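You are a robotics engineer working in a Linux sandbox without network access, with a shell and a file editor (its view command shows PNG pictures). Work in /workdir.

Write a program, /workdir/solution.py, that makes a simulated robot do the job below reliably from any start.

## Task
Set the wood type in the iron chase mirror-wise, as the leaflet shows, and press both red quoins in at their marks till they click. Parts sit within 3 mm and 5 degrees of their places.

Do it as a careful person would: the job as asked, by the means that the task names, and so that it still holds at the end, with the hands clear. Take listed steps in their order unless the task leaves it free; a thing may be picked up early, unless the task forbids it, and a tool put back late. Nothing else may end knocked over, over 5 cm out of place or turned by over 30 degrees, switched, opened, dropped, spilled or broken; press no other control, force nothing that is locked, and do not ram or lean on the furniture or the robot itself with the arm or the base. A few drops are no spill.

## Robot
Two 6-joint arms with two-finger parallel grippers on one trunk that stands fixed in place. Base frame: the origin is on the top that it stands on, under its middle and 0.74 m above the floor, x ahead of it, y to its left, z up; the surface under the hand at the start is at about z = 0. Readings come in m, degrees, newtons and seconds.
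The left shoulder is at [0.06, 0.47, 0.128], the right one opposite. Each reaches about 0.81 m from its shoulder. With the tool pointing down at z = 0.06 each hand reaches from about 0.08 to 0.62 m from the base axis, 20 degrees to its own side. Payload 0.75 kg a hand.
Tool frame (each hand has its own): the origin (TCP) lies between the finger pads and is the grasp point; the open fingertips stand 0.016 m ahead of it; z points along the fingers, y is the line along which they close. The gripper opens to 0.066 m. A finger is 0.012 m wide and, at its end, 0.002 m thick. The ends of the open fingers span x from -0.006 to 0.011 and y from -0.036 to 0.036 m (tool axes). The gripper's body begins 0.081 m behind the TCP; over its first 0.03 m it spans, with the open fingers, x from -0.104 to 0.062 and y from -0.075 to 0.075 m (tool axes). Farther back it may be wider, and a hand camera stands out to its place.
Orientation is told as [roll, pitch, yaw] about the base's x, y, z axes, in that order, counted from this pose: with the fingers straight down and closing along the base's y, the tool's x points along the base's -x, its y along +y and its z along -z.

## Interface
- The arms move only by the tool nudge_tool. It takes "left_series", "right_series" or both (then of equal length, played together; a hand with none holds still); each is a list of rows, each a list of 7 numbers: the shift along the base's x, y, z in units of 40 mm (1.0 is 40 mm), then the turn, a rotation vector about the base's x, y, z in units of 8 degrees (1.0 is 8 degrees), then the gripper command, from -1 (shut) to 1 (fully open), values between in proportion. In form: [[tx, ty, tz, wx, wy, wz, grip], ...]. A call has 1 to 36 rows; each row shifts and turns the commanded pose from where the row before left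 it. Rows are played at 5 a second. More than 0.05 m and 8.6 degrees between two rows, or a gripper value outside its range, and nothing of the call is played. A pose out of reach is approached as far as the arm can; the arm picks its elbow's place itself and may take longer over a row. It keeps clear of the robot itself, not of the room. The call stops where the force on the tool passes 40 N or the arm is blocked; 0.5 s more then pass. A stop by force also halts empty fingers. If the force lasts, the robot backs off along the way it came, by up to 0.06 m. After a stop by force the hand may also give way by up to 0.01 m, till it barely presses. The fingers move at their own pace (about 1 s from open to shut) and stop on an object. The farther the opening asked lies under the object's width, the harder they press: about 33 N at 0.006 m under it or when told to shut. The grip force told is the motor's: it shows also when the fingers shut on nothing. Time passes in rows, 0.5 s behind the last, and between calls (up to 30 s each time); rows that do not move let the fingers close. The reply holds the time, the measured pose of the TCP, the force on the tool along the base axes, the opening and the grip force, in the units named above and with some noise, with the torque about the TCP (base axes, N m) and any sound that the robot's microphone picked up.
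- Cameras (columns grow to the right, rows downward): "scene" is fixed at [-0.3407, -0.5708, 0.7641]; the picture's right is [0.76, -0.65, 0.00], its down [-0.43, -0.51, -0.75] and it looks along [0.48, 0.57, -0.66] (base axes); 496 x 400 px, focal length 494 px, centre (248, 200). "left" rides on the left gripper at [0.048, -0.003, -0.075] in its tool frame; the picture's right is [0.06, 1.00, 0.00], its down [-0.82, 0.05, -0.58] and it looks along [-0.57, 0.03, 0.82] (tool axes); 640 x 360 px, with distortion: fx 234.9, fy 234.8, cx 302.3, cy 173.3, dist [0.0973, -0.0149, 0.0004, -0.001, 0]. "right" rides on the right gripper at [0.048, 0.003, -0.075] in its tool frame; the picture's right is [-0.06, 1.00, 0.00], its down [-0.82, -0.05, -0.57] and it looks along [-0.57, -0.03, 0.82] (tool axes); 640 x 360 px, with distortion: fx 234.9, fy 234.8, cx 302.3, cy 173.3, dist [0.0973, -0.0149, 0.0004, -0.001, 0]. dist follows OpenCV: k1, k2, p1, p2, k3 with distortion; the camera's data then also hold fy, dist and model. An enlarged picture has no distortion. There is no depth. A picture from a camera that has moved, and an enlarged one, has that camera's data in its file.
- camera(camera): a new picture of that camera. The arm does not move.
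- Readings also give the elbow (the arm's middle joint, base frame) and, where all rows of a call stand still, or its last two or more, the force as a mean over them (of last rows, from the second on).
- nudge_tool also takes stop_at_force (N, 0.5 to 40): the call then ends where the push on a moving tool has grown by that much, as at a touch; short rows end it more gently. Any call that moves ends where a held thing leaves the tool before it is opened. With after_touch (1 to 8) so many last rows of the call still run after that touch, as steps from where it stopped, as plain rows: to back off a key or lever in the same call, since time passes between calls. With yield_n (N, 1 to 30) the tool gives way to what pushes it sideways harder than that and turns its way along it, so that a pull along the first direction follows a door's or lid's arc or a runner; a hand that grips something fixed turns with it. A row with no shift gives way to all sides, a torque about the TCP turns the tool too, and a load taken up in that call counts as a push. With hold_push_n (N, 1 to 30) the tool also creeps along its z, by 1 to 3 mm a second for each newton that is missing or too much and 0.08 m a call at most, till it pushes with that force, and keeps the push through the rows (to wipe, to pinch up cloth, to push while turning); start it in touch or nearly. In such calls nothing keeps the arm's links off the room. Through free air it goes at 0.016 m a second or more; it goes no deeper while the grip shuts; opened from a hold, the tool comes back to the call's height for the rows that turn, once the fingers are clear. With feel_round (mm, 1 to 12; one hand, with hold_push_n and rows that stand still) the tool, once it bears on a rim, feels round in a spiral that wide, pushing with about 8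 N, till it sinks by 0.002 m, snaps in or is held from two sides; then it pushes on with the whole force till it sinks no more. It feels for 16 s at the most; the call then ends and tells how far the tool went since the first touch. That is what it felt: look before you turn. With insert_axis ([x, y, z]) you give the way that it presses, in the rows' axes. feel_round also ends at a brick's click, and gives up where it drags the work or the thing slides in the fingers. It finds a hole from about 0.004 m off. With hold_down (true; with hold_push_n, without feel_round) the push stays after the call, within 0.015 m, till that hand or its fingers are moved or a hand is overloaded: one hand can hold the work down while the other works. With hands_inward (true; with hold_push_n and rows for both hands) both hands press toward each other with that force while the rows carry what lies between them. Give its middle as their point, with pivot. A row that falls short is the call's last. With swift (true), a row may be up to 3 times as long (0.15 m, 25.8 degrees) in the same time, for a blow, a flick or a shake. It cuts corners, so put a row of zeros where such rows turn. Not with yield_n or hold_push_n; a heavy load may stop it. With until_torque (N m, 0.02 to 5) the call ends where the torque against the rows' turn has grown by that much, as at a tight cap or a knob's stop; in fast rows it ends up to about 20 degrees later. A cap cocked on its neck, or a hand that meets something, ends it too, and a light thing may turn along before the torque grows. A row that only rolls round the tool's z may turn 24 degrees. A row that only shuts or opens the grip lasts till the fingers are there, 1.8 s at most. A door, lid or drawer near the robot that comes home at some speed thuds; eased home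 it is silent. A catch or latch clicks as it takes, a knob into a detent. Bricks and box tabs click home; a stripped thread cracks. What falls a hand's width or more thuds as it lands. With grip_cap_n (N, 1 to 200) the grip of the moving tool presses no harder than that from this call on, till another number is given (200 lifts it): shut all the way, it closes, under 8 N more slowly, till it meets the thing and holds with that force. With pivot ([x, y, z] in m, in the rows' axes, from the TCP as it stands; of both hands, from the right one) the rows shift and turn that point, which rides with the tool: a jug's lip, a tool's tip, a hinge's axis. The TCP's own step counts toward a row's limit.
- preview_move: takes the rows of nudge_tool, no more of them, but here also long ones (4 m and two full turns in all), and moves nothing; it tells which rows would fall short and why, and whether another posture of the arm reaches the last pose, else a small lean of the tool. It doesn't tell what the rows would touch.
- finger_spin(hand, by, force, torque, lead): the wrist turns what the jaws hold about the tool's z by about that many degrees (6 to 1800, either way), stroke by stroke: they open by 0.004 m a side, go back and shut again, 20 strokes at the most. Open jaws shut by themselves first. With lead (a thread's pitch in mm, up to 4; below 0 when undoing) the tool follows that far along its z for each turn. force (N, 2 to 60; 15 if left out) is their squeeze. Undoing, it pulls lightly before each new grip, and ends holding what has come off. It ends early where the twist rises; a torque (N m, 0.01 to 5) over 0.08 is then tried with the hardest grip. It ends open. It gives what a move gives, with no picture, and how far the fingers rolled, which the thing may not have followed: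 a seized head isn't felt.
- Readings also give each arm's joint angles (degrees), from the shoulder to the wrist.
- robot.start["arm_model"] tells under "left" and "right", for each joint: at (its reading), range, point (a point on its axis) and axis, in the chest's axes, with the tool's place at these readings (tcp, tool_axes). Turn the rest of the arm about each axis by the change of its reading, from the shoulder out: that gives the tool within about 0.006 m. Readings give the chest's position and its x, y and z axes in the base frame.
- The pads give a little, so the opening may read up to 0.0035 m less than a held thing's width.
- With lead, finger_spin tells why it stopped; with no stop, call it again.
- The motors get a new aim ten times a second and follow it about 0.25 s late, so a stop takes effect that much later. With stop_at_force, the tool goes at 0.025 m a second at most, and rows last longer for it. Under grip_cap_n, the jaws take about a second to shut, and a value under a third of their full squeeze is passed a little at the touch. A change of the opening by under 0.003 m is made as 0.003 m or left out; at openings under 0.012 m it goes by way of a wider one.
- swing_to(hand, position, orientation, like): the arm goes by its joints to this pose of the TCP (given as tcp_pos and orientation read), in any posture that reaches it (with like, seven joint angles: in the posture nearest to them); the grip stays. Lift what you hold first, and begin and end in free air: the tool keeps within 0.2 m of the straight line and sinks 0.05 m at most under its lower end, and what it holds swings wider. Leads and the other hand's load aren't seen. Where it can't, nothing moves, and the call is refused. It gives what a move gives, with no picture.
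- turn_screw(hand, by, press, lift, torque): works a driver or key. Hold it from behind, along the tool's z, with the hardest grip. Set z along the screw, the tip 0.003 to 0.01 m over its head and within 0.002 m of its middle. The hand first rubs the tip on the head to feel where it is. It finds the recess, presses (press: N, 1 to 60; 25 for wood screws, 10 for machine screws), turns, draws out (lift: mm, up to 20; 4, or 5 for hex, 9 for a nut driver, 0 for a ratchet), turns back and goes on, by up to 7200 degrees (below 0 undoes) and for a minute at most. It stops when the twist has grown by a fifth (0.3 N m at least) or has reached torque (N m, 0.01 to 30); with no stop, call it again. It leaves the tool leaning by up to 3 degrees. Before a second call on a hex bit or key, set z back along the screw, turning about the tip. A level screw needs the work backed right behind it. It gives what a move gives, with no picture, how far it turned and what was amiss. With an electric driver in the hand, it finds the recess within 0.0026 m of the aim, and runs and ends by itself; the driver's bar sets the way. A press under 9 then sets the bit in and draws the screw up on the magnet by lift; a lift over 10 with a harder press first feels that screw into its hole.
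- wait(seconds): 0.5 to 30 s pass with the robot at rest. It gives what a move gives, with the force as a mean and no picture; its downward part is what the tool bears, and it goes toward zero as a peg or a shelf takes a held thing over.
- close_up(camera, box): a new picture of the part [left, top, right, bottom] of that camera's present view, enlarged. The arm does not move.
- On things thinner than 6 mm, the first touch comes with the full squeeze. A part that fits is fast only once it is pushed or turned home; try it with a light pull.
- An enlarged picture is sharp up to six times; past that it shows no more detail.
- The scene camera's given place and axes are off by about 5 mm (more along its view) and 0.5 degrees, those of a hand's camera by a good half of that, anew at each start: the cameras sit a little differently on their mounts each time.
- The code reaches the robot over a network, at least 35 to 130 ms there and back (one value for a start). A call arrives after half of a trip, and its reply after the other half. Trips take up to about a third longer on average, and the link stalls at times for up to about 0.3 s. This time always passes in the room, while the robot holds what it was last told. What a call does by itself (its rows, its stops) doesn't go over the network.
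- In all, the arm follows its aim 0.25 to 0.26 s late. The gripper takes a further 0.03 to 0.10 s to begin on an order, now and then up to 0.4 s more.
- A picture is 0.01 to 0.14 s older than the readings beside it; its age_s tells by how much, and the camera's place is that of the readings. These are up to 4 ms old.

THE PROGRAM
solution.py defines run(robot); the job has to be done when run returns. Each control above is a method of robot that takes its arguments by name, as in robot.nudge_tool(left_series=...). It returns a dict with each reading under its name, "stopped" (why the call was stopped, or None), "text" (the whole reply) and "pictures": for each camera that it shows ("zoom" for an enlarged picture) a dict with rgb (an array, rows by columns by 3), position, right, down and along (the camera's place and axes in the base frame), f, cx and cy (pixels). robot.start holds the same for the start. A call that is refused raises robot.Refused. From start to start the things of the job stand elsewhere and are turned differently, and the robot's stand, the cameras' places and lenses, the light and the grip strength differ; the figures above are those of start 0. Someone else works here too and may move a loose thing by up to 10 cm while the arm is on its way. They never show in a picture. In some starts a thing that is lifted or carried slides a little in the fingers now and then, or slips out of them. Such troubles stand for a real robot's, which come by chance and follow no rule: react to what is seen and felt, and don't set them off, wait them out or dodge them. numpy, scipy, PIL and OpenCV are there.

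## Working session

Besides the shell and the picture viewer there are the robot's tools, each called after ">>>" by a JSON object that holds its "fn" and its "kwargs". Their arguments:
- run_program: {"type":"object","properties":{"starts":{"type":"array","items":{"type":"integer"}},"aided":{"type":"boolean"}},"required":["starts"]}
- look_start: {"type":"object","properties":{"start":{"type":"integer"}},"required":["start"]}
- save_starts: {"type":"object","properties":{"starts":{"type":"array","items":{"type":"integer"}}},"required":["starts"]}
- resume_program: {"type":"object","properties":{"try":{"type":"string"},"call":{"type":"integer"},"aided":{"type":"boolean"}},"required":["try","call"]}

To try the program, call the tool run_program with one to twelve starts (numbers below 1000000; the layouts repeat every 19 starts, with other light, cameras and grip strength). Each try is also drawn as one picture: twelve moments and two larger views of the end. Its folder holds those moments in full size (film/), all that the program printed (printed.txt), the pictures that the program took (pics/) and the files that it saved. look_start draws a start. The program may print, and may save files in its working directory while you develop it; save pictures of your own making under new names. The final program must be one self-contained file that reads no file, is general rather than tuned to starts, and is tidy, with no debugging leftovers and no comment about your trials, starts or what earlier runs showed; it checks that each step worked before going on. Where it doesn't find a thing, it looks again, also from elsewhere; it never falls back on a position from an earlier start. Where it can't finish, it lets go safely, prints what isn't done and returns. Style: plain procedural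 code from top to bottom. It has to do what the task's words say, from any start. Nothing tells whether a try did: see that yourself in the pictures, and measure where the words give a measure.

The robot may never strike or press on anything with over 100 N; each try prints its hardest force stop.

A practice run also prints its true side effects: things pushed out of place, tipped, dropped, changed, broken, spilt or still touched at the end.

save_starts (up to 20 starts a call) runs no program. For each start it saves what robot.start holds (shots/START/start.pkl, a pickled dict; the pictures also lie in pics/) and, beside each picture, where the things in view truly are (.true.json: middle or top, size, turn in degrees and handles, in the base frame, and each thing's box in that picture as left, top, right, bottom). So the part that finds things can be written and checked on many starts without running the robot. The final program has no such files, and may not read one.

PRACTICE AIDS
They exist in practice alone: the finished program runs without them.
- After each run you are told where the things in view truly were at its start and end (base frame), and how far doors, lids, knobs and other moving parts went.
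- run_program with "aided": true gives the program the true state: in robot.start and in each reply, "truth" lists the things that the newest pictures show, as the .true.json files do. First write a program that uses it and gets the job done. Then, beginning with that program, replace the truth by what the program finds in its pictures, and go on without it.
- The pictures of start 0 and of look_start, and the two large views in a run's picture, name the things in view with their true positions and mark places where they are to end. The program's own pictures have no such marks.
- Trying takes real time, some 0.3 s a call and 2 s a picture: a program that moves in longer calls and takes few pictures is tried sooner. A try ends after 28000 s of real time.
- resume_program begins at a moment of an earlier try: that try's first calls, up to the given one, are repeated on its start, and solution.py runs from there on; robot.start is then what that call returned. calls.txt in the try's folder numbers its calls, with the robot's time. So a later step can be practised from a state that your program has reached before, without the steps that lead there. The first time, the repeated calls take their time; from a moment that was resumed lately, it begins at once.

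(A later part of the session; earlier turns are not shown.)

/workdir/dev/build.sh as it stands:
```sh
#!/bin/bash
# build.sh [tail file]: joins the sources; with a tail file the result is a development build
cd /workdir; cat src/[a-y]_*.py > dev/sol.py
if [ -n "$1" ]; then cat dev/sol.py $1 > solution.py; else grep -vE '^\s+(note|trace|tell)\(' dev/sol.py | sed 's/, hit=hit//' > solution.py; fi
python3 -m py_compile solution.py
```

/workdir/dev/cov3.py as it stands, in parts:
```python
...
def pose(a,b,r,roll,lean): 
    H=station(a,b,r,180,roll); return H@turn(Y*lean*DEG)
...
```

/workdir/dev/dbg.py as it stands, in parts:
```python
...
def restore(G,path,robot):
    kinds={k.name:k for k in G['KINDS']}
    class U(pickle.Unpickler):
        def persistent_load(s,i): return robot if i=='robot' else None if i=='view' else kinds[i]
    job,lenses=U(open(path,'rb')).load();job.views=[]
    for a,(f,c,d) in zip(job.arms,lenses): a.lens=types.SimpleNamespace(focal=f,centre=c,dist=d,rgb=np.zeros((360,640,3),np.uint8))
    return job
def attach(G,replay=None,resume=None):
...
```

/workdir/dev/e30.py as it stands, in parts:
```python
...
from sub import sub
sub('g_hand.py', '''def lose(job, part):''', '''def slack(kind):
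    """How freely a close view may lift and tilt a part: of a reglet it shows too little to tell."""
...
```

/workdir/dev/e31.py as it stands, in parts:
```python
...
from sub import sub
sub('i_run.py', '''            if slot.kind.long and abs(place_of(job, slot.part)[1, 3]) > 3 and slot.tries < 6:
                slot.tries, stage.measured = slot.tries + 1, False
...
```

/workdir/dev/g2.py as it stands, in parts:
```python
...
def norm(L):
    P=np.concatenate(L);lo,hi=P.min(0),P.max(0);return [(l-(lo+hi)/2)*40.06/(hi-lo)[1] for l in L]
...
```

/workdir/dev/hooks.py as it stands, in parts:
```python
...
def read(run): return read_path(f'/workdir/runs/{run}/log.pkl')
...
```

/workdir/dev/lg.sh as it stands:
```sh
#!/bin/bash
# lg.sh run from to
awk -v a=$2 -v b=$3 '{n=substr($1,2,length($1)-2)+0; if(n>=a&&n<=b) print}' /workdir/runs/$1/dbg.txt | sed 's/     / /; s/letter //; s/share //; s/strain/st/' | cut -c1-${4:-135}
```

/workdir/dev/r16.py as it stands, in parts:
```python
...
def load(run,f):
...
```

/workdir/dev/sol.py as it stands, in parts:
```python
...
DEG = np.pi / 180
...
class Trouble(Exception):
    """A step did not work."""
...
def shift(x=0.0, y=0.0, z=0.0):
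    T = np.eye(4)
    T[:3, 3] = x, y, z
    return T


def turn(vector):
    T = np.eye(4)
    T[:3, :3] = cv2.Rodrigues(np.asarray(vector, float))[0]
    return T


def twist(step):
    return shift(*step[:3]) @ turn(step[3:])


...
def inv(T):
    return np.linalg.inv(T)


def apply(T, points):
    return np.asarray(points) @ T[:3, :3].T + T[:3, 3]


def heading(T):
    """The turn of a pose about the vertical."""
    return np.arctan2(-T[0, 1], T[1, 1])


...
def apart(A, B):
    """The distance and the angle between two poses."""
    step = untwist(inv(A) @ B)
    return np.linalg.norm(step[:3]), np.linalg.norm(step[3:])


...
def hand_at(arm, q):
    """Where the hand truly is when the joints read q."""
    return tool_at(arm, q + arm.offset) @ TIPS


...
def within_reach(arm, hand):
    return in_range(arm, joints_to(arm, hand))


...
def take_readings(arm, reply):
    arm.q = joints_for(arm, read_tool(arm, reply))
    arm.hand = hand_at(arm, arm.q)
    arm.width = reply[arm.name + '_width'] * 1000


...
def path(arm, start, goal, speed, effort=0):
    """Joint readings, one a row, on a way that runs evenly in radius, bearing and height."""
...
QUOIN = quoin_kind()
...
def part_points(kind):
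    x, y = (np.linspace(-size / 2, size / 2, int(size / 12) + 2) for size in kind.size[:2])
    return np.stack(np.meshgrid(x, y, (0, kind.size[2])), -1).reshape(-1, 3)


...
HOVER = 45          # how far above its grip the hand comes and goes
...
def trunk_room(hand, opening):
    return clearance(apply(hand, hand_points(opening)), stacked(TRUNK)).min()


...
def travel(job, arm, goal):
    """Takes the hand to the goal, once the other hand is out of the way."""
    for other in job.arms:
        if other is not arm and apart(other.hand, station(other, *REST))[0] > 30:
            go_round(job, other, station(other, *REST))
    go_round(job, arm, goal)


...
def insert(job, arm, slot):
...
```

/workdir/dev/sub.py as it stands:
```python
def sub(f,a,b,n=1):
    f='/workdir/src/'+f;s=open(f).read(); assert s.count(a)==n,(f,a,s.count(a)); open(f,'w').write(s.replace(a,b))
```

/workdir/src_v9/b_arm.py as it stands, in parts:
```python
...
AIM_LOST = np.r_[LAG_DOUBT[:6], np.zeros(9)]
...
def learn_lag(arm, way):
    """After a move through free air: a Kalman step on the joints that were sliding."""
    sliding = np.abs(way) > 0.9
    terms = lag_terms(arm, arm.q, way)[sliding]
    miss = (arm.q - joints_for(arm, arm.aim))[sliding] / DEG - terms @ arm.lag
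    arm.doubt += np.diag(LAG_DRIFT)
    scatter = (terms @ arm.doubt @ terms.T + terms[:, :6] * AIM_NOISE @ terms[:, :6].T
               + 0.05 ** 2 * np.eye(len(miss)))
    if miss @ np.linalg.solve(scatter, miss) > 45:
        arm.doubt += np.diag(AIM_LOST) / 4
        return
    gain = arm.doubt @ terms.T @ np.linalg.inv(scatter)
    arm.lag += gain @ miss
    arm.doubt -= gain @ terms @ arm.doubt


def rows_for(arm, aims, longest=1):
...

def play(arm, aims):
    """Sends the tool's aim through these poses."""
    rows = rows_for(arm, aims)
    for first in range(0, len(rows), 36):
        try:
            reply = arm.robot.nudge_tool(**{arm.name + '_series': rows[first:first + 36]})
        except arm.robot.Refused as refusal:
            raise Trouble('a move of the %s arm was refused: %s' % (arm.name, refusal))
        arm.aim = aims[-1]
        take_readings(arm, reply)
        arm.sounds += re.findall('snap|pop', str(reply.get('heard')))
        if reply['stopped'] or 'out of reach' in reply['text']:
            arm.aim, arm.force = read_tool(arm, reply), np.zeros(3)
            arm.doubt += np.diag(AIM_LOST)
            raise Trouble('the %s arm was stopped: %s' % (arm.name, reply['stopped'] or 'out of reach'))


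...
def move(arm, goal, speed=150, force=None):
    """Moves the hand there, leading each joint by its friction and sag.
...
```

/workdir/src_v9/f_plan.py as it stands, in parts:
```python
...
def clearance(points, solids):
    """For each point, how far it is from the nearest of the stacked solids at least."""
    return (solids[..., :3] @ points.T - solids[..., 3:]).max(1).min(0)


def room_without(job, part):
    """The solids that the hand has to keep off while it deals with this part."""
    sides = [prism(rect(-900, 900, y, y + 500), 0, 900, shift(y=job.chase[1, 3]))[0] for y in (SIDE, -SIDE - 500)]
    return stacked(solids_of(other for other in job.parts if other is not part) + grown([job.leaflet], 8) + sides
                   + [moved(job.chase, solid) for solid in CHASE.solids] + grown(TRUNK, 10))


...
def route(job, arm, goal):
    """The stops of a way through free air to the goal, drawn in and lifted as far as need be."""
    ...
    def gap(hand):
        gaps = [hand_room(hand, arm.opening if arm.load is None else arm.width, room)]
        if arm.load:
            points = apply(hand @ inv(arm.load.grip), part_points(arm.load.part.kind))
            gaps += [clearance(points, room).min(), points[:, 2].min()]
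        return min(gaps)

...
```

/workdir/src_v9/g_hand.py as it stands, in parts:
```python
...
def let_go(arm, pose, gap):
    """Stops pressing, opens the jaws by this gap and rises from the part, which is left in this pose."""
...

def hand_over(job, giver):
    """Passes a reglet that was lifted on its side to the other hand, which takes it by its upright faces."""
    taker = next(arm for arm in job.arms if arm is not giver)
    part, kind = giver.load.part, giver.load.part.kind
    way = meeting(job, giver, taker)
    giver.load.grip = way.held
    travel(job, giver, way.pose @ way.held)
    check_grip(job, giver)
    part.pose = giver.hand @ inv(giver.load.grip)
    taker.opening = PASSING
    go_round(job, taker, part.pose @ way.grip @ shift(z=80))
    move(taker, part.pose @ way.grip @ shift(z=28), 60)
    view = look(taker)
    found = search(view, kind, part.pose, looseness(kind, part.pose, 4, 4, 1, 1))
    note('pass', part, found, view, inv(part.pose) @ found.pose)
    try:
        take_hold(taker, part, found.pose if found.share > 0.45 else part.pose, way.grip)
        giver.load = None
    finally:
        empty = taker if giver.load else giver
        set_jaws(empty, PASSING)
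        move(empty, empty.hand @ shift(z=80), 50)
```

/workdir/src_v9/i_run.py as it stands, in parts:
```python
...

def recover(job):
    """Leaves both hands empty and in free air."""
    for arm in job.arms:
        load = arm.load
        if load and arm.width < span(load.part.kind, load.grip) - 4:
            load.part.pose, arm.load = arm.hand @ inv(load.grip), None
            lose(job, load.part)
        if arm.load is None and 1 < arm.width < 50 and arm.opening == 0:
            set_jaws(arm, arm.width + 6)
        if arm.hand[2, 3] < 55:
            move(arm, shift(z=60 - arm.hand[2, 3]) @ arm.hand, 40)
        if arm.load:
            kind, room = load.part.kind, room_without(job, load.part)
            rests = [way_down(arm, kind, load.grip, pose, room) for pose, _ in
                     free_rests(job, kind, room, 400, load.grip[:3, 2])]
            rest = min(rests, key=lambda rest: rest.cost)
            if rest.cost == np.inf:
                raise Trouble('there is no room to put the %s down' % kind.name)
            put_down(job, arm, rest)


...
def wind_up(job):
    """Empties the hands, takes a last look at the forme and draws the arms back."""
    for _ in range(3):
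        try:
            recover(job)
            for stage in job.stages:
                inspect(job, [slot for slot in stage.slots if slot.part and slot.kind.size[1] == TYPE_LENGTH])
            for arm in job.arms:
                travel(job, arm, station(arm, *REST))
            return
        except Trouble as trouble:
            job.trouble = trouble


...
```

```bash
cd /workdir; dev/lg.sh 051_start6030 590 645 170 | uniq -f1 | head -50; python3 - <<'E'
import sys;sys.path.insert(0,'dev')
import hooks,numpy as np
L=hooks.read('051_start6030')
first=next(i for i,(n,k,r) in enumerate(L) if i>560 and 'out of reach' in r.get('text',''))
for i in range(first-5,first+4):
    n,k,r=L[i]
    print(i,n,r.get('right_tcp_pos'),r.get('right_orientation'),r.get('right_joint angles'),r.get('right_width'),r.get('right_wrist_force'),r.get('stopped'))
    if 'reach' in r['text']: print('   ',[l for l in r['text'].split('\n') if 'reach' in l]); print(np.round(k['right_series'],2)[:,:6].tolist())
E
```

```text
[590] identify thick reglet 0.87 n 415 st 3.0 | 360.1 -319.3 -1.0 0.8 -0.6 177.6
[592] second thick reglet 0.88 n 270 st 0.7 | 359.9 -319.2 -1.3 0.8 -0.6 177.6
[596] grip thick reglet 0.87 n 215 st 2.7 | moved 0.3 -0.0 -0.0 -0.0 -0.9 -0.0 | grip 0.1 0.0 8.0 0.0 0.8 0.0 w 11.6
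[598] grip thick reglet 0.81 n 214 st 0.1 | moved 0.0 0.1 0.0 0.0 -0.0 0.1 | grip 0.1 -0.1 8.0 -0.0 0.8 -0.0 w 11.6
[599] chase  0.90 n 115 st 0.3 | -0.7 0.8 -0.5 0.1 -0.1 0.1
[601] near 6.2 0.4 5.4 -0.0 -0.0 0.2
[602] low 6.3 0.6 0.8 -0.0 0.1 0.2
[603] left 0.2 2.3 4.6 -0.2 -3.6 0.5
[604] down -0.1 1.3 0.6 0.2 0.3 0.1
[611] chase  0.72 n 412 st 1.3 | 0.5 1.2 -1.1 -0.0 0.5 -0.0
[611] place thick reglet 0.76 n 512 st 4.0 | -45.1 0.4 0.0 0.3 -0.6 -90.0
[611] seat -45.1 0.0 0.0 0.0 0.0 -90.0
[613] chase  0.65 n 372 st 0.5 | -0.3 -0.2 0.2 -0.0 -0.3 0.2
[617] push -0.2 0.2 1.7 0.0 0.0 -0.1
[622] chase  0.68 n 416 st 1.1 | 0.3 0.3 -1.8 -0.1 0.4 0.1
[622] place thick reglet 0.85 n 574 st 5.0 | -38.7 0.5 0.4 0.5 -0.5 -90.1
[622] seat -38.7 -0.0 0.0 -0.0 -0.0 -90.1
[622] quoin 399.8 -38.1 8.2 -69.8 68.0 70.0 right cost 38.6 grip 0.0 0.0 11.0 69.3 -69.3 -69.3 via 100.6 -127.1 8.0 100.3 42.4 -100.3 t 1603
[627] identify quoin 0.81 n 269 st 1.1 | 398.0 -39.1 6.4 -70.2 68.6 70.4
[629] second quoin 0.83 n 269 st 0.3 | 397.7 -39.5 6.3 -70.2 68.5 70.4
[634] grip quoin 0.75 n 200 st 0.7 | moved 2.2 0.0 -0.2 0.2 0.2 -0.0 | grip -1.0 1.8 11.0 69.0 -69.3 -69.5 w 20.9
[640] grip quoin 0.92 n 199 st 0.0 | moved -0.0 0.0 -0.2 0.0 -0.0 -0.0 | grip -1.2 1.8 10.9 69.0 -69.3 -69.5 w 20.9
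655 close_up None None None None None None
656 nudge_tool [0.0888, -0.1519, 0.0179] [-1.2, 34.2, -138.9] [102.4, 2.1, 0.0, 141.9, -62.3, 33.0, -66.3] 0.0577 [-0.2, 0.8, -1.2] None
657 nudge_tool [0.0889, -0.1516, 0.0182] [-1.3, 34.3, -139.0] [102.4, 2.1, 0.0, 141.9, -62.4, 33.1, -66.0] 0.0429 [0.8, 0.9, 0.4] None
658 nudge_tool [0.0857, -0.1516, 0.0616] [-1.8, 33.8, -139.0] [102.6, -6.0, 0.0, 139.1, -49.4, 38.7, -81.6] 0.0429 [0.2, 2.5, -0.5] None
659 close_up None None None None None None
660 nudge_tool [0.1043, -0.0291, 0.0626] [-32.9, 15.5, 161.3] [95.3, 11.6, 0.0, 116.7, -48.0, 35.0, -34.4] 0.0429 [0.1, -7.0, 3.0] None
    ["right hand out of reach, approached as far as the arm can: row 11 (row 11: the arm would meet the robot's body; short by 0.012 m and 5.0 degrees)"]
[[-0.07, 0.03, -0.08, -0.02, -0.0, -0.01], [0.05, 0.34, 0.01, 0.35, 0.31, -0.62], [0.05, 0.34, 0.01, 0.35, 0.32, -0.62], [0.05, 0.34, 0.01, 0.35, 0.33, -0.63], [0.06, 0.34, 0.01, 0.35, 0.33, -0.61], [0.06, 0.34, 0.02, 0.35, 0.33, -0.61], [0.06, 0.34, 0.02, 0.35, 0.33, -0.6], [0.06, 0.34, 0.02, 0.35, 0.34, -0.6], [0.06, 0.34, 0.02, 0.35, 0.34, -0.6], [0.07, 0.34, 0.02, 0.35, 0.35, -0.59], [0.07, 0.34, 0.02, 0.34, 0.35, -0.59], [0.07, 0.34, 0.02, 0.34, 0.36, -0.58], [0.07, 0.34, 0.02, 0.34, 0.36, -0.58], [0.08, 0.33, 0.02, 0.34, 0.36, -0.58], [0.08, 0.33, 0.02, 0.33, 0.36, -0.58], [0.08, 0.33, 0.02, 0.34, 0.37, -0.57], [0.08, 0.33, 0.02, 0.34, 0.38, -0.56], [0.08, 0.33, 0.02, 0.34, 0.38, -0.56], [0.08, 0.33, 0.02, 0.34, 0.39, -0.55], [0.08, 0.33, 0.02, 0.34, 0.39, -0.54], [0.09, 0.33, 0.02, 0.34, 0.4, -0.54], [0.09, 0.33, 0.02, 0.34, 0.4, -0.53], [0.09, 0.33, 0.02, 0.34, 0.41, -0.53], [0.09, 0.33, 0.02, 0.34, 0.41, -0.52], [0.09, 0.32, 0.02, 0.34, 0.42, -0.51], [0.09, 0.32, 0.02, 0.34, 0.42, -0.5], [0.09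, 0.32, 0.02, 0.34, 0.43, -0.5], [0.09, 0.32, 0.02, 0.34, 0.43, -0.49], [0.09, 0.32, 0.02, 0.34, 0.44, -0.48], [0.0, 0.0, 0.0, 0.0, 0.0, 0.0], [0.0, 0.0, 0.0, 0.0, 0.0, 0.0], [-0.0, -0.0, 0.35, 0.13, -0.01, 0.0]]
661 nudge_tool [0.1044, -0.0285, 0.0631] [-33.0, 15.4, 161.3] [95.3, 11.6, 0.0, 116.6, -47.9, 35.0, -34.4] 0.0429 [-0.2, -7.5, -0.5] None
    ["right hand out of reach, approached as far as the arm can: row 1 (row 1: the arm would meet the robot's body; short by 0.019 m and 2.0 degrees)"]
[[-0.01, 0.14, 0.49, 0.33, 0.03, -0.01], [-0.01, -0.01, 0.19, -0.0, 0.01, 0.01], [0.0, 0.0, 0.0, 0.0, -0.0, -0.0], [0.0, 0.0, 0.0, 0.0, -0.0, -0.0], [0.01, -0.07, -0.24, -0.17, -0.02, -0.0]]
662 nudge_tool [0.1044, -0.0283, 0.0632] [-33.0, 15.4, 161.3] [95.3, 11.6, 0.0, 116.5, -47.9, 35.0, -34.4] 0.0429 [-0.8, -6.8, 1.1] None
    ["right hand out of reach, approached as far as the arm can: row 1 (row 1: the arm would meet the robot's body; short by 0.021 m and 3.0 degrees)"]
[[-0.01, 0.14, 0.49, 0.33, 0.03, -0.01], [-0.01, -0.01, 0.17, -0.0, 0.01, 0.01], [0.0, 0.0, 0.0, 0.0, 0.0, 0.0], [0.0, 0.0, 0.0, 0.0, 0.0, 0.0], [0.01, -0.07, -0.24, -0.17, -0.02, -0.0]]
663 nudge_tool [0.1044, -0.0281, 0.0633] [-33.0, 15.4, 161.2] [95.3, 11.6, 0.0, 116.5, -47.9, 35.0, -34.4] 0.0429 [0.2, -5.8, 0.9] None
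    ["right hand out of reach, approached as far as the arm can: row 1 (row 1: the arm would meet the robot's body; short by 0.02 m and 3.0 degrees)"]
[[-0.01, 0.14, 0.49, 0.33, 0.03, -0.01], [-0.01, -0.01, 0.17, -0.0, 0.01, 0.01], [0.0, 0.0, 0.0, -0.0, 0.0, -0.0], [0.0, 0.0, 0.0, -0.0, 0.0, -0.0], [0.01, -0.07, -0.24, -0.17, -0.02, -0.0]]
```

```bash
cd /workdir; dev/lg.sh 051_start6030 641 662 170; sed -n 1,150p src/f_plan.py; grep -n "def awkwardness" -A14 src/*.py | head -0
```

```text
[649] quoin 100.3 -127.8 8.0 100.3 42.4 -100.3 right cost 13.4 grip 0.0 0.0 11.0 81.7 -0.0 -160.4 via 160.7 233.9 0.0 0.0 0.0 58.7 t 1650
[653] identify quoin 0.96 n 292 st 1.1 | 97.3 -127.5 8.5 100.1 42.9 -100.0
[655] second quoin 0.97 n 292 st 0.2 | 97.0 -127.7 8.5 100.1 42.9 -100.1
[659] grip quoin 0.98 n 222 st 1.1 | moved 1.1 0.1 -1.0 0.0 0.3 -0.1 | grip -0.0 0.1 12.1 81.3 -0.1 -160.5 w 42.9
[660] !! Trouble: the right arm was stopped: out of reach
[661] !! Trouble: the right arm was stopped: out of reach
[662] !! Trouble: the right arm was stopped: out of reach
# ---------------------------------------------------------------- planning

HOVER = 45          # how far above its grip the hand comes and goes
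PASSING = 36        # how far the jaws open when a part is passed from hand to hand
OWN_ROOM = 150      # how far from the axis of its own base an arm holds a lifted part at least
SIDE = 730          # how far the robot may go to either side of the chase, clear of the room's walls
FINGER_POINTS = np.array([(x, y, z) for z in (0, 5, 10, 16, 23, 32, 45, 60)
                          for x in np.linspace(-5 - 0.36 * z, 5 + 0.2 * z, 3) for y in (0.1 * z, 2 + 0.45 * z)]
                         + [(27, 24, 61), (-32, 36, 75), (18, 30, 84)])
BODY_POINTS = np.array([(x, y * side, z) for side in (1, -1) for x, y, z in (
    (62, 21, 79), (75, 21, 98), (75, 21, 140), (25, 75, 97), (-35, 75, 97), (25, 75, 130), (-35, 75, 130),
    (-72, 45, 97), (-108, 18, 97), (-108, 18, 135), (30, 35, 190), (-30, 35, 190), (30, 30, 250), (-30, 30, 250))])


def hand_points(opening):
    finger = FINGER_POINTS + Y * opening / 2
    return np.r_[finger, finger * (1, -1, 1), BODY_POINTS]


def stacked(solids):
    return np.array([np.resize(solid, (10, 4)) for solid in solids])


def clearance(points, solids):
    """For each point, how far it is from the nearest of the stacked solids at least."""
    return (solids[..., :3] @ points.T - solids[..., 3:]).max(1).min(0)


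def room_without(job, part):
    """The solids that the hand has to keep off while it deals with this part."""
    sides = [prism(rect(-900, 900, y, y + 500), 0, 900, shift(y=job.chase[1, 3]))[0] for y in (SIDE, -SIDE - 500)]
    return stacked(solids_of(other for other in job.parts if other is not part) + grown([job.leaflet], 8) + sides
                   + [moved(job.chase, solid) for solid in CHASE.solids] + grown(TRUNK, 10))


def hand_room(hand, opening, room):
    points = apply(hand, hand_points(opening))
    body = len(BODY_POINTS)
    gaps = clearance(points, room)
    return min(gaps[:-body].min(), gaps[-body:].min() - 7, points[-body:, 2].min() - 7)


def trunk_room(hand, opening):
    return clearance(apply(hand, hand_points(opening)), stacked(TRUNK)).min()


def awkwardness(arm, hand):
    """How badly a pose suits the arm; infinite where it is out of reach."""
    q = joints_to(arm, shift(z=HOVER) @ hand)
    if not in_range(arm, q, 4.5 * DEG):
        return np.inf
    _, _, elbow, _, pitch, roll = q / DEG
    excess = np.array([(55 - elbow) / 12, (35 - pitch) / 12, (pitch - 105) / 8, (abs(roll) - 145) / 12,
                       tilt_of(hand) / DEG / 22])
    return (excess.clip(0) ** 2).sum()


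def cost_at(arm, hand, opening, room):
    cost = awkwardness(arm, hand)
    if cost == np.inf:
        return cost
    gap = hand_room(hand, opening, room)
    return cost + (max(0, 11 - gap) / 4) ** 2 if gap > 1 else np.inf


def route(job, arm, goal):
    """The stops of a way through free air to the goal, drawn in and lifted as far as need be."""
    room = room_without(job, arm.load and arm.load.part)

    def gap(hand):
        gaps = [hand_room(hand, arm.opening if arm.load is None else arm.width, room)]
        if arm.load:
            points = apply(hand @ inv(arm.load.grip), part_points(arm.load.part.kind))
            gaps += [clearance(points, room).min(), points[:, 2].min()]
        return min(gaps)

    def drawn_in(hand, reach, lift):
        line = (hand[:3, 3] - arm.shoulder) * (1, 1, 0)
        radius = np.linalg.norm(line)
        return shift(*line * (np.clip(radius, 240, reach) / radius - 1) + Z * lift) @ hand

    enough = min(9, gap(arm.hand) - 1, gap(goal) - 1)
    best = (-np.inf, [goal])
    for detour in (None, (480, 25), (400, 25), (320, 25), (400, 80), (280, 80)):
        stops = [drawn_in(hand, *detour) for hand in (arm.hand, goal) if detour] + [goal]
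        if all(within_reach(arm, stop) for stop in stops):
            hands = [hand_at(arm, q) for start, end in zip([arm.hand] + stops, stops)
                     for q in path(arm, start, end, 70)]
            least = min(gap(hand) if trunk_room(hand, arm.width) > 30 or apart(hand, goal)[0] < 90
                        or apart(hand, arm.hand)[0] < 90 else 0 for hand in hands)
            if least >= enough:
                return stops
            best = max(best, (least, stops), key=lambda one: one[0])
    return best[1]


def go_round(job, arm, goal):
    for stop in route(job, arm, goal):
        move(arm, stop, 120 if arm.load else 200)


def travel(job, arm, goal):
    """Takes the hand to the goal, once the other hand is out of the way."""
    for other in job.arms:
        if other is not arm and apart(other.hand, station(other, *REST))[0] > 30:
            go_round(job, other, station(other, *REST))
    go_round(job, arm, goal)


def allowed(arm, hand, opening):
    """Whether the robot, which keeps clear of itself, lets the hand go there."""
    if trunk_room(hand, opening) > 40:
        return True
    line = (hand[:3, 3] - arm.shoulder) * (1, 1, 0)
    stops = [shift(*line * (300 / np.linalg.norm(line) - 1) + Z * 90) @ hand, shift(z=HOVER) @ hand, hand]
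    aims = [tool_at(arm, q) for start, end in zip([arm.hand] + stops, stops) for q in path(arm, start, end, 500)]
    rows = [row[:6] + [2 * opening / OPEN - 1] for row in rows_for(arm, aims, 10)]
    return 'short' not in arm.robot.preview_move(**{arm.name + '_series': rows})['text']


def span(kind, grip):
    """The part's width between the jaws."""
    return abs(grip[:3, 1]) @ kind.size


def open_for(kind, grip):
    return min(span(kind, grip) + 14, OPEN)


def setting_grips(kind):
    """The grips (the hand in the part's frame) with which a part can go into the chase."""
    height = 14 if kind is QUOIN else kind.size[2] / 2 - 0.5
    leans = (0, 10, -10) + (20, -20) * (kind is not QUOIN and kind is not THICK)
    return [shift(z=height + 0.04 * abs(lean)) @ turn(Z * yaw) @ turn(Y * lean * DEG)
            for yaw in (0, np.pi) for lean in leans]


def lies_flat(kind, pose):
    """Whether the part is a reglet on its side, which one hand alone cannot stand up."""
    return kind.long and abs(pose[2, 2]) < 0.5


def moving_grips(kind, pose, depth):
    """The grips, this far below its top at the most, with which a part can be lifted from wherever it lies."""
    grips = []
    up = nearest_axis(pose[2, :3])
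    half = abs(up) @ kind.size / 2
    height, leans = max(2 * half - depth, half, 7.5), (0, 15, -15, -27, 38, -36, 47)
    if lies_flat(kind, pose):
        height, leans = 3, leans[:3]
```

View /workdir/runs/051_start6030/film.png

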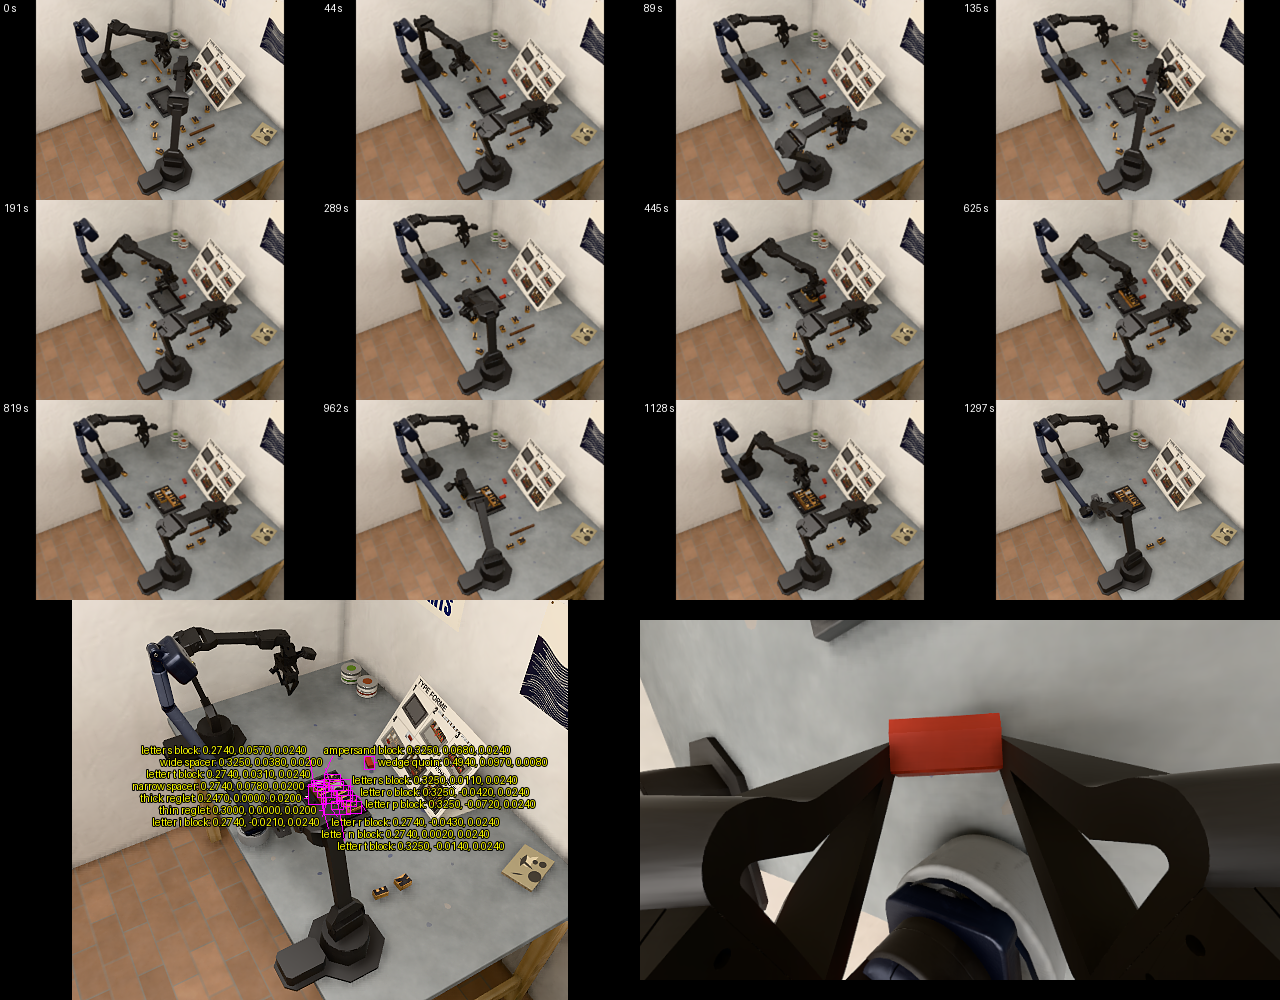

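```bash
cd /workdir; sed -n 150,289p src/f_plan.py; cat > dev/r31.py <<'E'
import sys;sys.path.insert(0,'/workdir/dev')
import hooks,dbg,numpy as np,sol as S
from sol import *
L=hooks.read('051_start6030')
job=dbg.restore(vars(S),'/workdir/runs/051_start6030/jobs/0649.pkl',None)
arm=job.arms[1];take_readings(arm,L[658][2])
part=min((p for p in job.parts if p.kind is QUOIN),key=lambda p:abs(p.pose[0,3]-100))
grip=twist(np.array([0,0.1,12.1,81.3*DEG,0,-160.5*DEG]));arm.load=Record(part=part,grip=grip)
goal=shift(z=HOVER)@twist(np.array([160.7,233.9,0,0,0,58.7*DEG]))@grip
print('start',arm.hand[:3,3],trunk_room(arm.hand,43),'goal',goal[:3,3],trunk_room(goal,43))
def drawn_in(hand, reach, lift):
    line = (hand[:3, 3] - arm.shoulder) * (1, 1, 0);radius = np.linalg.norm(line)
    return shift(*line * (np.clip(radius, 240, reach) / radius - 1) + Z * lift) @ hand
for detour in (None, (480, 25), (400, 25), (320, 25), (400, 80), (280, 80)):
    stops = [drawn_in(hand, *detour) for hand in (arm.hand, goal) if detour] + [goal]
    hands = [hand_at(arm, q) for start, end in zip([arm.hand] + stops, stops) for q in path(arm, start, end, 70)]
    print(detour,[within_reach(arm,s) for s in stops],min(trunk_room(h,43) for h in hands).round(1))
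take_readings(arm,L[660][2]);print('at stop',arm.hand[:3,3],trunk_room(arm.hand,43))
E
python3 dev/r31.py; grep -l "out of reach" runs/0[2345]*/printed.txt | tr '\n' ' '
```

```text
        height, leans = 3, leans[:3]
    for jaws in (X, Y, Z, -X, -Y, -Z):
        if abs(jaws) @ kind.size < 50 and jaws @ up == 0:
            square = shift(*up * (height - half)) @ kind.middle
            square[:3, :3] = np.c_[np.cross(jaws, up), jaws, up]
            grips += [square @ turn(Y * lean * DEG) for lean in leans]
    return grips


def uprightness(kind, pose):
    """The part's pose, told in that one of its like-looking ways which stands most upright."""
    return max((pose @ half for half in kind.turns), key=lambda T: round(T[2, 2], 3))


def free_rests(job, kind, room, count, up):
    """Poses on free table in which a part could be put down, each with a cost for being cramped.

    The part either keeps this one of its directions up, or is turned a quarter toward upright.
    """
    faces = [turn(axis * np.pi / 2) for axis in (0 * X, X, -X, Y, -Y, 2 * Y)]
    now = max(faces, key=lambda face: face[2, :3] @ up)
    faces = [grounded(kind, face @ inv(kind.middle)) for face in faces
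             if face is now or 0.5 < face[2, 2] - now[2, 2] < 1.5]
    points = part_points(kind)
    for _ in range(12 * count):
        x, y, yaw = job.dice.uniform(30, 480), job.dice.normal(0, 170), job.dice.uniform(-np.pi, np.pi)
        pose = upright(x, y, 0, yaw) @ faces[job.dice.integers(len(faces))]
        corners = apply(pose, points)
        gap = clearance(corners, room).min()
        if gap > 12 and corners[:, 0].min() > 0 and abs(y) < 450:
            yield pose, (max(0, 28 - gap) / 10) ** 2
            count -= 1
            if not count:
                return


def endings_for(job, kind, place, tilt=0, failed=()):
    """The arms and grips that can hold a part at this place in the chase, also when tilted; the best first."""
    outside = stacked(grown([job.leaflet], 15) + grown(TRUNK, 32))
    endings = []
    for arm in job.arms:
        for grip in setting_grips(kind):
            cost = (cost_at(arm, job.chase @ place @ grip, span(kind, grip) + 5, outside)
                    + awkwardness(arm, job.chase @ turn(-X * tilt) @ place @ grip))
            endings += [(cost + distrust(failed, arm, grip), arm, grip, half) for half in kind.turns[:2]]
    return sorted(endings, key=lambda ending: ending[0])


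def distrust(failed, arm, grip):
    """A cost for an arm and a grip with which more than one of these steps has failed."""
    return 5 * max(0, sum(step.arm is arm and apart(step.grip, grip)[1] < 3 * DEG for step in failed) - 1)


def plan(job, part, endings, failed):
    """The next step for a part: an arm, a grip, and a pose on the table if it has to be put down on its way."""
    kind = part.kind
    part.pose = uprightness(kind, part.pose)
    room = room_without(job, part)

    def straight_in(pose, ask):
        best = Record(cost=np.inf)
        for cost, arm, grip, half in endings if pose[2, 2] > 0.98 else ():
            if cost < best.cost:
                hand, opening = pose @ half @ grip, open_for(kind, grip)
                cost += cost_at(arm, hand, opening, room)
                if cost < best.cost and (allowed(arm, hand, opening) if ask else trunk_room(hand, opening) > 32):
                    best = Record(cost=cost, arm=arm, grip=grip, opening=opening, half=half, rest=None)
        return best

    def outlook(pose):
        if pose[2, 2] > 0.98:
            return min(straight_in(pose, False).cost, 25 + abs(pose[1, 3]) / 40)
        righting = [cost_at(arm, pose @ grip, open_for(kind, grip), room) for grip in moving_grips(kind, pose, 13)
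                    if tilt_of(grip) < tilt_of(pose) - 25 * DEG for arm in job.arms]
        return 32 - 20 * pose[2, 2] + min(righting + [18])

    best = straight_in(part.pose, True)
    if best.cost < 6:
        return best
    for spare, depth, brush in ((14, 13, 0), (7, 8, 0), (5, 7, 2)):
        picks = [(cost_at(arm, part.pose @ grip, span(kind, grip) + spare, room - (0, 0, 0, brush))
                  + distrust(failed, arm, grip), arm, grip)
                 for arm in job.arms for grip in moving_grips(kind, part.pose, depth)]
        picks = [(cost, arm, grip) for cost, arm, grip in sorted(picks, key=lambda pick: pick[0])
                 if cost < np.inf and allowed(arm, part.pose @ grip, span(kind, grip) + spare)]
        if picks and lies_flat(kind, part.pose):
            cost, arm, grip = picks[0]
            return Record(cost=cost, arm=arm, grip=grip, opening=span(kind, grip) + spare, half=np.eye(4), rest=None)
        rests = [(cramp + 5 + outlook(pose), pose)
                 for pose, cramp in free_rests(job, kind, room, 400 * bool(picks), part.pose[2, :3])]
        for ahead, pose in sorted(rests, key=lambda rest: rest[0]):
            for cost, arm, grip in picks:
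                if cost + ahead >= best.cost:
                    break
                put = way_down(arm, kind, grip, pose, room)
                if cost + ahead + put.cost < best.cost:
                    best = Record(cost=cost + ahead + put.cost, arm=arm, grip=grip, opening=span(kind, grip) + spare,
                                  half=np.eye(4), rest=put)
        if best.cost < np.inf:
            return best
    part.barred = True
    raise Trouble('no hand can get at the %s' % kind.name)


def way_down(arm, kind, grip, pose, room):
    """How to let go of a part so that it comes to lie in this pose; it may tip the last few degrees."""
    best = Record(cost=np.inf)
    lean = np.arctan2(-(pose @ grip)[2, 0], (pose @ grip)[2, 2]) / DEG
    if abs((pose @ grip)[2, 1]) > 0.1:
        return best
    for tip in (0, 8, 15) if abs(lean) > 30 else (0,):
        if -40 < lean - tip * np.sign(lean) < 52:
            release = grounded(kind, pose @ grip @ turn(-Y * tip * np.sign(lean) * DEG) @ inv(grip))
            hand, opening = release @ grip, open_for(kind, grip)
            cost = cost_at(arm, hand, opening, room) + (tip / 10) ** 2
            if cost < best.cost and trunk_room(hand, opening) > 32:
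                best = Record(cost=cost, pose=pose, release=release)
    return best


def meeting(job, giver, taker):
    """Where, over free table, a reglet is best held out edge up, and the two grips: a hand on either slope of it."""
    kind, room = giver.load.part.kind, room_without(job, giver.load.part)
    helds = [half @ giver.load.grip for half in kind.turns if (half @ giver.load.grip)[1, 2] > 0.5]
    grips = [shift(60 * end, 0, 5) @ turn(Y * end * 20 * DEG) @ turn(Z * yaw) for end in (1, -1) for yaw in (0, np.pi)]
    best = Record(cost=np.inf)
    for rest, cramp in free_rests(job, kind, room, 400, Z):
        pose = shift(z=70) @ rest @ turn(X * np.pi / 4)
        for held, grip in ((held, grip) for held in helds for grip in grips):
            wrists = apply(pose @ held, PALM * Z) - apply(pose @ grip, PALM * Z)
            if giver.side * wrists[1] > 120 and held[0, 2] * grip[0, 3] < 5:
                cost = cramp + sum(cost_at(arm, pose @ hand, PASSING, room) + 50 * (trunk_room(pose @ hand, OPEN) < 50)
                                   for arm, hand in ((giver, held), (taker, grip)))
                if cost < best.cost:
                    best = Record(cost=cost, pose=pose, held=held, grip=grip)
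    if best.cost == np.inf:
        raise Trouble('there is no room to pass the %s from hand to hand' % kind.name)
    return best


runs/020_start2/printed.txt runs/022_start3/printed.txt runs/023_start10/printed.txt runs/025_start106/printed.txt runs/028_start106/printed.txt runs/030_start2010/printed.txt runs/042_start4054/printed.txt runs/043_start4105/printed.txt runs/044_start4111/printed.txt runs/050_start6015/printed.txt runs/051_start6030/printed.txt Traceback (most recent call last):
  File "/workdir/dev/r31.py", line 5, in <module>
    job=dbg.restore(vars(S),'/workdir/runs/051_start6030/jobs/0649.pkl',None)
  File "/workdir/dev/dbg.py", line 17, in restore
    job,lenses=U(open(path,'rb')).load();job.views=[]
                 ~~~~^^^^^^^^^^^
FileNotFoundError: [Errno 2] No such file or directory: '/workdir/runs/051_start6030/jobs/0649.pkl'
```

```bash
cd /workdir; ls runs/051_start6030 runs/051_start6030/jobs | tr '\n' ' '; df -h /workdir | tail -1; du -sh runs; python3 - <<'E'
import sys;sys.path.insert(0,'dev')
import hooks,numpy as np,glob
for run in ['030_start2010','042_start4054','043_start4105','044_start4111','050_start6015']:
    try: L=hooks.read(run)
    except Exception as e: print(run,e);continue
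    for i,(n,k,r) in enumerate(L):
        if n=='nudge_tool' and 'out of reach' in r['text']:
            a='left' if 'left_series' in k else 'right'
            print(run,i,r[a+'_tcp_pos'],r[a+'_joint angles'],[l[-120:] for l in r['text'].split('\n') if 'reach' in l])
E
```

```text
runs/051_start6030: bearings.pkl calls.txt cases.pkl dbg.txt film film.png fit jobs log.pkl pics printed.txt solution.py  runs/051_start6030/jobs: 0112.pkl 0140.pkl 0165.pkl 0190.pkl 0214.pkl 0238.pkl 0268.pkl 0291.pkl 0295.pkl 0332.pkl 0341.pkl 0344.pkl 0368.pkl 0396.pkl 0418.pkl 0442.pkl 0469.pkl 0494.pkl 0516.pkl 0544.pkl 0584.pkl 0586.pkl 0611.pkl 0620.pkl 0622.pkl 0646.pkl /dev/vda        252G   26G   56G  32% /
23G	runs
030_start2010 644 [0.2273, -0.3404, 0.0501] [-4.3, -11.0, 0.0, 155.5, 55.9, 59.0, -140.9] [", approached as far as the arm can: row 4 (row 4: the arm would meet the robot's body; short by 0.006 m and 0.0 degrees)"]
042_start4054 215 [0.1094, -0.029, 0.0655] [94.3, 11.1, 0.0, 116.6, -46.3, 34.7, -38.6] ["approached as far as the arm can: row 11 (row 11: the arm would meet the robot's body; short by 0.013 m and 6.0 degrees)"]
043_start4105 252 [0.0746, -0.2809, 0.0486] [40.0, -7.4, 0.0, 153.5, 48.1, 65.8, -145.8] [", approached as far as the arm can: row 3 (row 3: the arm would meet the robot's body; short by 0.003 m and 0.0 degrees)"]
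043_start4105 306 [0.0907, -0.284, 0.0457] [37.9, -2.0, 0.0, 148.6, 43.1, 69.5, -150.3] [", approached as far as the arm can: row 5 (row 5: the arm would meet the robot's body; short by 0.005 m and 0.0 degrees)"]
044_start4111 389 [0.127, 0.2312, 0.1484] [92.5, -10.1, 0.0, 121.2, -22.8, 85.2, 27.3] ['ach, approached as far as the arm can: row 9 (row 9: the arm would meet the other arm; short by 0.009 m and 2.0 degrees)']
050_start6015 175 [0.0786, -0.0329, 0.0442] [83.5, 15.6, 0.0, 107.9, 13.2, 43.1, 135.2] [", approached as far as the arm can: row 6 (row 6: the arm would meet the robot's body; short by 0.007 m and 1.0 degrees)"]
```

```bash
cd /workdir; sed -i 's/0649.pkl/0646.pkl/' dev/r31.py; python3 dev/r31.py; dev/lg.sh 042_start4054 195 232 150; dev/lg.sh 044_start4111 380 392 150;  dev/lg.sh 050_start6015 160 182 150
```

```text
start [  89.31 -135.29   53.3 ] 80.0062502769741 goal [160.61 233.95  57.1 ] 56.399438738358384
None [True] -22.4
(480, 25) [True, True, True] 7.2
(400, 25) [True, True, True] 5.3
(320, 25) [True, True, True] 5.4
(400, 80) [True, True, True] 14.8
(280, 80) [True, True, True] 14.3
at stop [106.27 -16.1   52.45] -1.7232758352208997
[382] pass  0.80 n 400 st 1.1 | -0.7 2.4 -1.4 -0.1 -0.2 0.7
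[389] !! Trouble: the left arm was stopped: out of reach
[170] wide spacer 76.9 -29.5 0.1 0.3 0.0 28.3 right cost 7.4 grip 0.0 0.0 8.0 11.8 -11.8 89.4 via 145.3 -62.5 0.0 -0.0 -0.0 -173.6 t 603
[174] identify wide spacer 0.90 n 136 st 0.4 | 75.0 -29.8 0.5 0.3 0.0 28.2
[175] !! Trouble: the right arm was stopped: out of reach
```

```bash
cd /workdir; cat > dev/e32.py <<'E'
import sys; sys.path.insert(0,'dev')
from sub import sub
sub('b_arm.py', '''def play(arm, aims):
    """Sends the tool's aim through these poses."""
    rows = rows_for(arm, aims)
''', '''def play(arm, aims, retreat=True):
    """Sends the tool's aim through these poses; where the robot can't get on, it goes back the way it came."""
    rows, origin = rows_for(arm, aims), arm.aim
''')
sub('b_arm.py', '''            arm.doubt += np.diag(AIM_LOST)
            raise Trouble(''', '''            arm.doubt += np.diag(AIM_LOST)
            if retreat and not reply['stopped']:
                reached = np.argmin([apart(aim, arm.aim)[0] for aim in aims])
                play(arm, aims[:max(reached - 1, 0)][::-1] + [origin], False)
            raise Trouble(''')
sub('f_plan.py', '''    """The stops of a way through free air to the goal, drawn in and lifted as far as need be."""''',
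 '''    """The stops of a way through free air to the goal: drawn in, lifted and swung off the trunk as need be."""''')
sub('f_plan.py', '''    def drawn_in(hand, reach, lift):
        line = (hand[:3, 3] - arm.shoulder) * (1, 1, 0)
        radius = np.linalg.norm(line)
        return shift(*line * (np.clip(radius, 240, reach) / radius - 1) + Z * lift) @ hand
''', '''    def ease(hand):
        spare = trunk_room(hand, arm.width)
        midway = min(apart(hand, end)[0] for end in (arm.hand, goal)) > 90
        return min(gap(hand), spare / 30) if midway and spare < 30 else gap(hand)

    def drawn_in(hand, reach, lift, swing=0):
        line = (hand[:3, 3] - arm.shoulder) * (1, 1, 0)
        radius = np.linalg.norm(line)
        swung = shift(*arm.shoulder) @ turn(Z * arm.side * swing * DEG) @ shift(*-arm.shoulder)
        return swung @ shift(*line * (np.clip(radius, 240, reach) / radius - 1) + Z * lift) @ hand
''')
sub('f_plan.py', '''(400, 80), (280, 80)):''', '''(400, 80), (280, 80), (480, 40, 18), (360, 80, 18)):''')
sub('f_plan.py', '''            hands = [hand_at(arm, q) for start, end in zip([arm.hand] + stops, stops)
                     for q in path(arm, start, end, 70)]
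            least = min(gap(hand) if trunk_room(hand, arm.width) > 30 or apart(hand, goal)[0] < 90
                        or apart(hand, arm.hand)[0] < 90 else 0 for hand in hands)
''', '''            least = min(ease(hand_at(arm, q)) for start, end in zip([arm.hand] + stops, stops)
                        for q in path(arm, start, end, 70))
''')
sub('g_hand.py', '''def hand_over(job, giver):''', '''def lay_down(job, arm):
    """Lowers the held part onto whatever is right below it, and lets go."""
    part, pose = arm.load.part, arm.hand @ inv(arm.load.grip)
    points, room = apply(pose, part_points(part.kind)), room_without(job, part)
    drop = 0
    while min(clearance(points - drop * Z, room).min(), points[:, 2].min() - drop) > 0:
        drop += 1
    move(arm, shift(z=-drop) @ arm.hand, 30, (0, 0, -1.5))
    let_go(arm, shift(z=-drop) @ pose, 12)


def hand_over(job, giver):''')
sub('i_run.py', '''def recover(job):
    """Leaves both hands empty and in free air."""''', '''def recover(job, on_the_spot=False):
    """Leaves both hands empty and in free air; what they hold goes to a free place, or down on the spot."""''')
sub('i_run.py', '''        if arm.load is None and 1 < arm.width''', '''        if arm.load and on_the_spot:
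            lay_down(job, arm)
        if arm.load is None and 1 < arm.width''')
sub('i_run.py', '''    for _ in range(3):
        try:
            recover(job)
''', '''    for on_the_spot in (False, False, True, True):
        try:
            recover(job, on_the_spot)
''')
E
python3 dev/e32.py; echo '{"job":"/workdir/runs/051_start6030/jobs/0646.pkl","steps":7}' > dev/drop.json; dev/build.sh dev/t13.py; cat >> dev/r31.py <<'E'
print(L[660][2]['text'][:400])
take_readings(arm,L[658][2])
stops=route(job,arm,goal);print([s[:3,3].round() for s in stops],min(trunk_room(hand_at(arm,q),43) for a,b in zip([arm.hand]+stops,stops) for q in path(arm,a,b,70)))
E
python3 dev/r31.py | tail -6
```

```text
left_joint angles: [4.7, -13.3, 0.0, 116.1, 1.1, 75.6, 0.8]
left_elbow: [0.049, 0.471, 0.434]
right_tcp_pos: [0.1043, -0.0291, 0.0626]
right_orientation: [-32.9, 15.5, 161.3]
right_wrist_force: [
[array([ 191., -161.,   93.]), array([271., -39.,  97.]), array([161., 234.,  57.])] 55.6288830118885
```

>>> {"fn": "resume_program", "kwargs": {"try": "051_start6030", "call": 646}}

```text
start 6030: the program ran to its end; ended at 1396 s after 110 calls; force stops 0; side effects: none; picture: runs/052_start6030/film.png
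truly, at the start (base frame, m): letter p block middle [0.06, -0.328, 0.012], turned -147.0 degrees; letter o block middle [0.33, 0.422, 0.012], turned 82.0 degrees; letter t block middle [0.085, -0.223, 0.012], turned 150.0 degrees; letter s block middle [0.336, 0.201, 0.012], turned -8.0 degrees; wide spacer middle [0.464, -0.028, 0.008], turned -72.0 degrees; ampersand block middle [0.122, -0.143, 0.012], turned 111.0 degrees; thin reglet middle [0.396, 0.339, 0.008], turned -92.0 degrees; letter p block middle [0.148, 0.372, 0.012], turned 16.0 degrees; letter r block middle [0.48, -0.199, 0.012], turned 143.0 degrees; letter i block middle [0.158, 0.014, 0.012], turned 3.0 degrees; letter n block middle [0.362, -0.237, 0.012], turned -4.0 degrees; letter t block middle [0.445, 0.237, 0.012], turned 148.0 degrees; letter s block middle [0.258, -0.256, 0.012], turned 171.0 degrees; narrow spacer middle [0.241, 0.247, 0.008], turned -70.0 degrees; thick reglet middle [0.36, -0.318, 0.008], turned -3.0 degrees; wedge quoin middle [0.494, 0.097, 0.008], turned 75.0 degrees
truly, at the end (base frame, m): letter p block middle [0.325, -0.072, 0.024], turned -90.0 degrees; letter o block middle [0.325, -0.042, 0.024], turned -90.0 degrees; letter t block middle [0.274, 0.031, 0.024], turned -90.0 degrees; letter s block middle [0.325, 0.011, 0.024], turned -90.0 degrees; letter p block middle [0.274, -0.072, 0.024], turned -90.0 degrees; letter r block middle [0.274, -0.043, 0.024], turned -90.0 degrees; letter i block middle [0.274, -0.021, 0.024], turned -90.0 degrees; letter n block middle [0.274, 0.002, 0.024], turned -90.0 degrees; letter t block middle [0.325, -0.014, 0.024], turned -90.0 degrees; letter s block middle [0.274, 0.057, 0.024], turned -90.0 degrees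; narrow spacer middle [0.274, 0.078, 0.02], turned -90.0 degrees; thick reglet middle [0.247, 0.0, 0.02], turned 90.0 degrees; wedge quoin middle [0.232, -0.045, 0.023], turned 90.0 degrees; wedge quoin middle [0.232, 0.045, 0.023], turned 90.0 degrees; letter k block middle [0.308, -0.384, 0.012], turned -87.0 degrees; letter e block middle [0.23, -0.384, 0.012], turned -96.0 degrees
```

```bash
cd /workdir; cat > dev/t15.py <<'E'


import sys; sys.path.insert(0,'/workdir/dev')
import hooks, dbg
_route=route;_S=Record(n=0)
def route(job,arm,goal):
    if arm.load and _S.n==0: _S.n=1;return [goal]
    return _route(job,arm,goal)
_set_down=set_down
def set_down(job,arm,slot):
    if _S.n==1:
        _S.n=2;travel(job,arm,shift(150,-150*-arm.side,70)@turn(Z*heading(arm.hand)));recover(job,True)
        raise Trouble('LAID DOWN')
    return _set_down(job,arm,slot)
dbg.attach(globals(), resume=lambda robot: '/workdir/runs/051_start6030/jobs/0646.pkl')
E
dev/build.sh dev/t15.py
```

```text
(no output)
```

>>> {"fn": "resume_program", "kwargs": {"try": "051_start6030", "call": 646}}

```text
start 6030: the program ran to its end; ended at 1477 s after 169 calls; force stops 0; side effects: none; picture: runs/053_start6030/film.png
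truly, at the start (base frame, m): letter p block middle [0.06, -0.328, 0.012], turned -147.0 degrees; letter o block middle [0.33, 0.422, 0.012], turned 82.0 degrees; letter t block middle [0.085, -0.223, 0.012], turned 150.0 degrees; letter s block middle [0.336, 0.201, 0.012], turned -8.0 degrees; wide spacer middle [0.464, -0.028, 0.008], turned -72.0 degrees; ampersand block middle [0.122, -0.143, 0.012], turned 111.0 degrees; thin reglet middle [0.396, 0.339, 0.008], turned -92.0 degrees; letter p block middle [0.148, 0.372, 0.012], turned 16.0 degrees; letter r block middle [0.48, -0.199, 0.012], turned 143.0 degrees; letter i block middle [0.158, 0.014, 0.012], turned 3.0 degrees; letter n block middle [0.362, -0.237, 0.012], turned -4.0 degrees; letter t block middle [0.445, 0.237, 0.012], turned 148.0 degrees; letter s block middle [0.258, -0.256, 0.012], turned 171.0 degrees; narrow spacer middle [0.241, 0.247, 0.008], turned -70.0 degrees; thick reglet middle [0.36, -0.318, 0.008], turned -3.0 degrees; wedge quoin middle [0.494, 0.097, 0.008], turned 75.0 degrees
truly, at the end (base frame, m): letter t block middle [0.274, 0.031, 0.024], turned -90.0 degrees; letter p block middle [0.274, -0.072, 0.024], turned -90.0 degrees; letter r block middle [0.274, -0.043, 0.024], turned -90.0 degrees; letter i block middle [0.274, -0.021, 0.024], turned -90.0 degrees; letter n block middle [0.274, 0.002, 0.024], turned -90.0 degrees; letter s block middle [0.274, 0.057, 0.024], turned -90.0 degrees; narrow spacer middle [0.274, 0.078, 0.02], turned -90.0 degrees; thick reglet middle [0.247, 0.0, 0.02], turned 90.0 degrees; wedge quoin middle [0.232, 0.045, 0.023], turned 90.0 degrees; wedge quoin middle [0.232, -0.045, 0.023], turned 90.0 degrees; letter e block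 middle [0.23, -0.384, 0.012], turned -96.0 degrees; letter k block middle [0.308, -0.384, 0.012], turned -87.0 degrees; ink tin middle [0.71, 0.46, 0.026], turned -74.0 degrees; ink tin middle [0.7, 0.57, 0.026], turned -66.0 degrees; leaflet middle [0.644, -0.043, 0.133], turned -95.0 degrees
[661] Trouble: the right arm was stopped: out of reach
[742] Trouble: LAID DOWN
```

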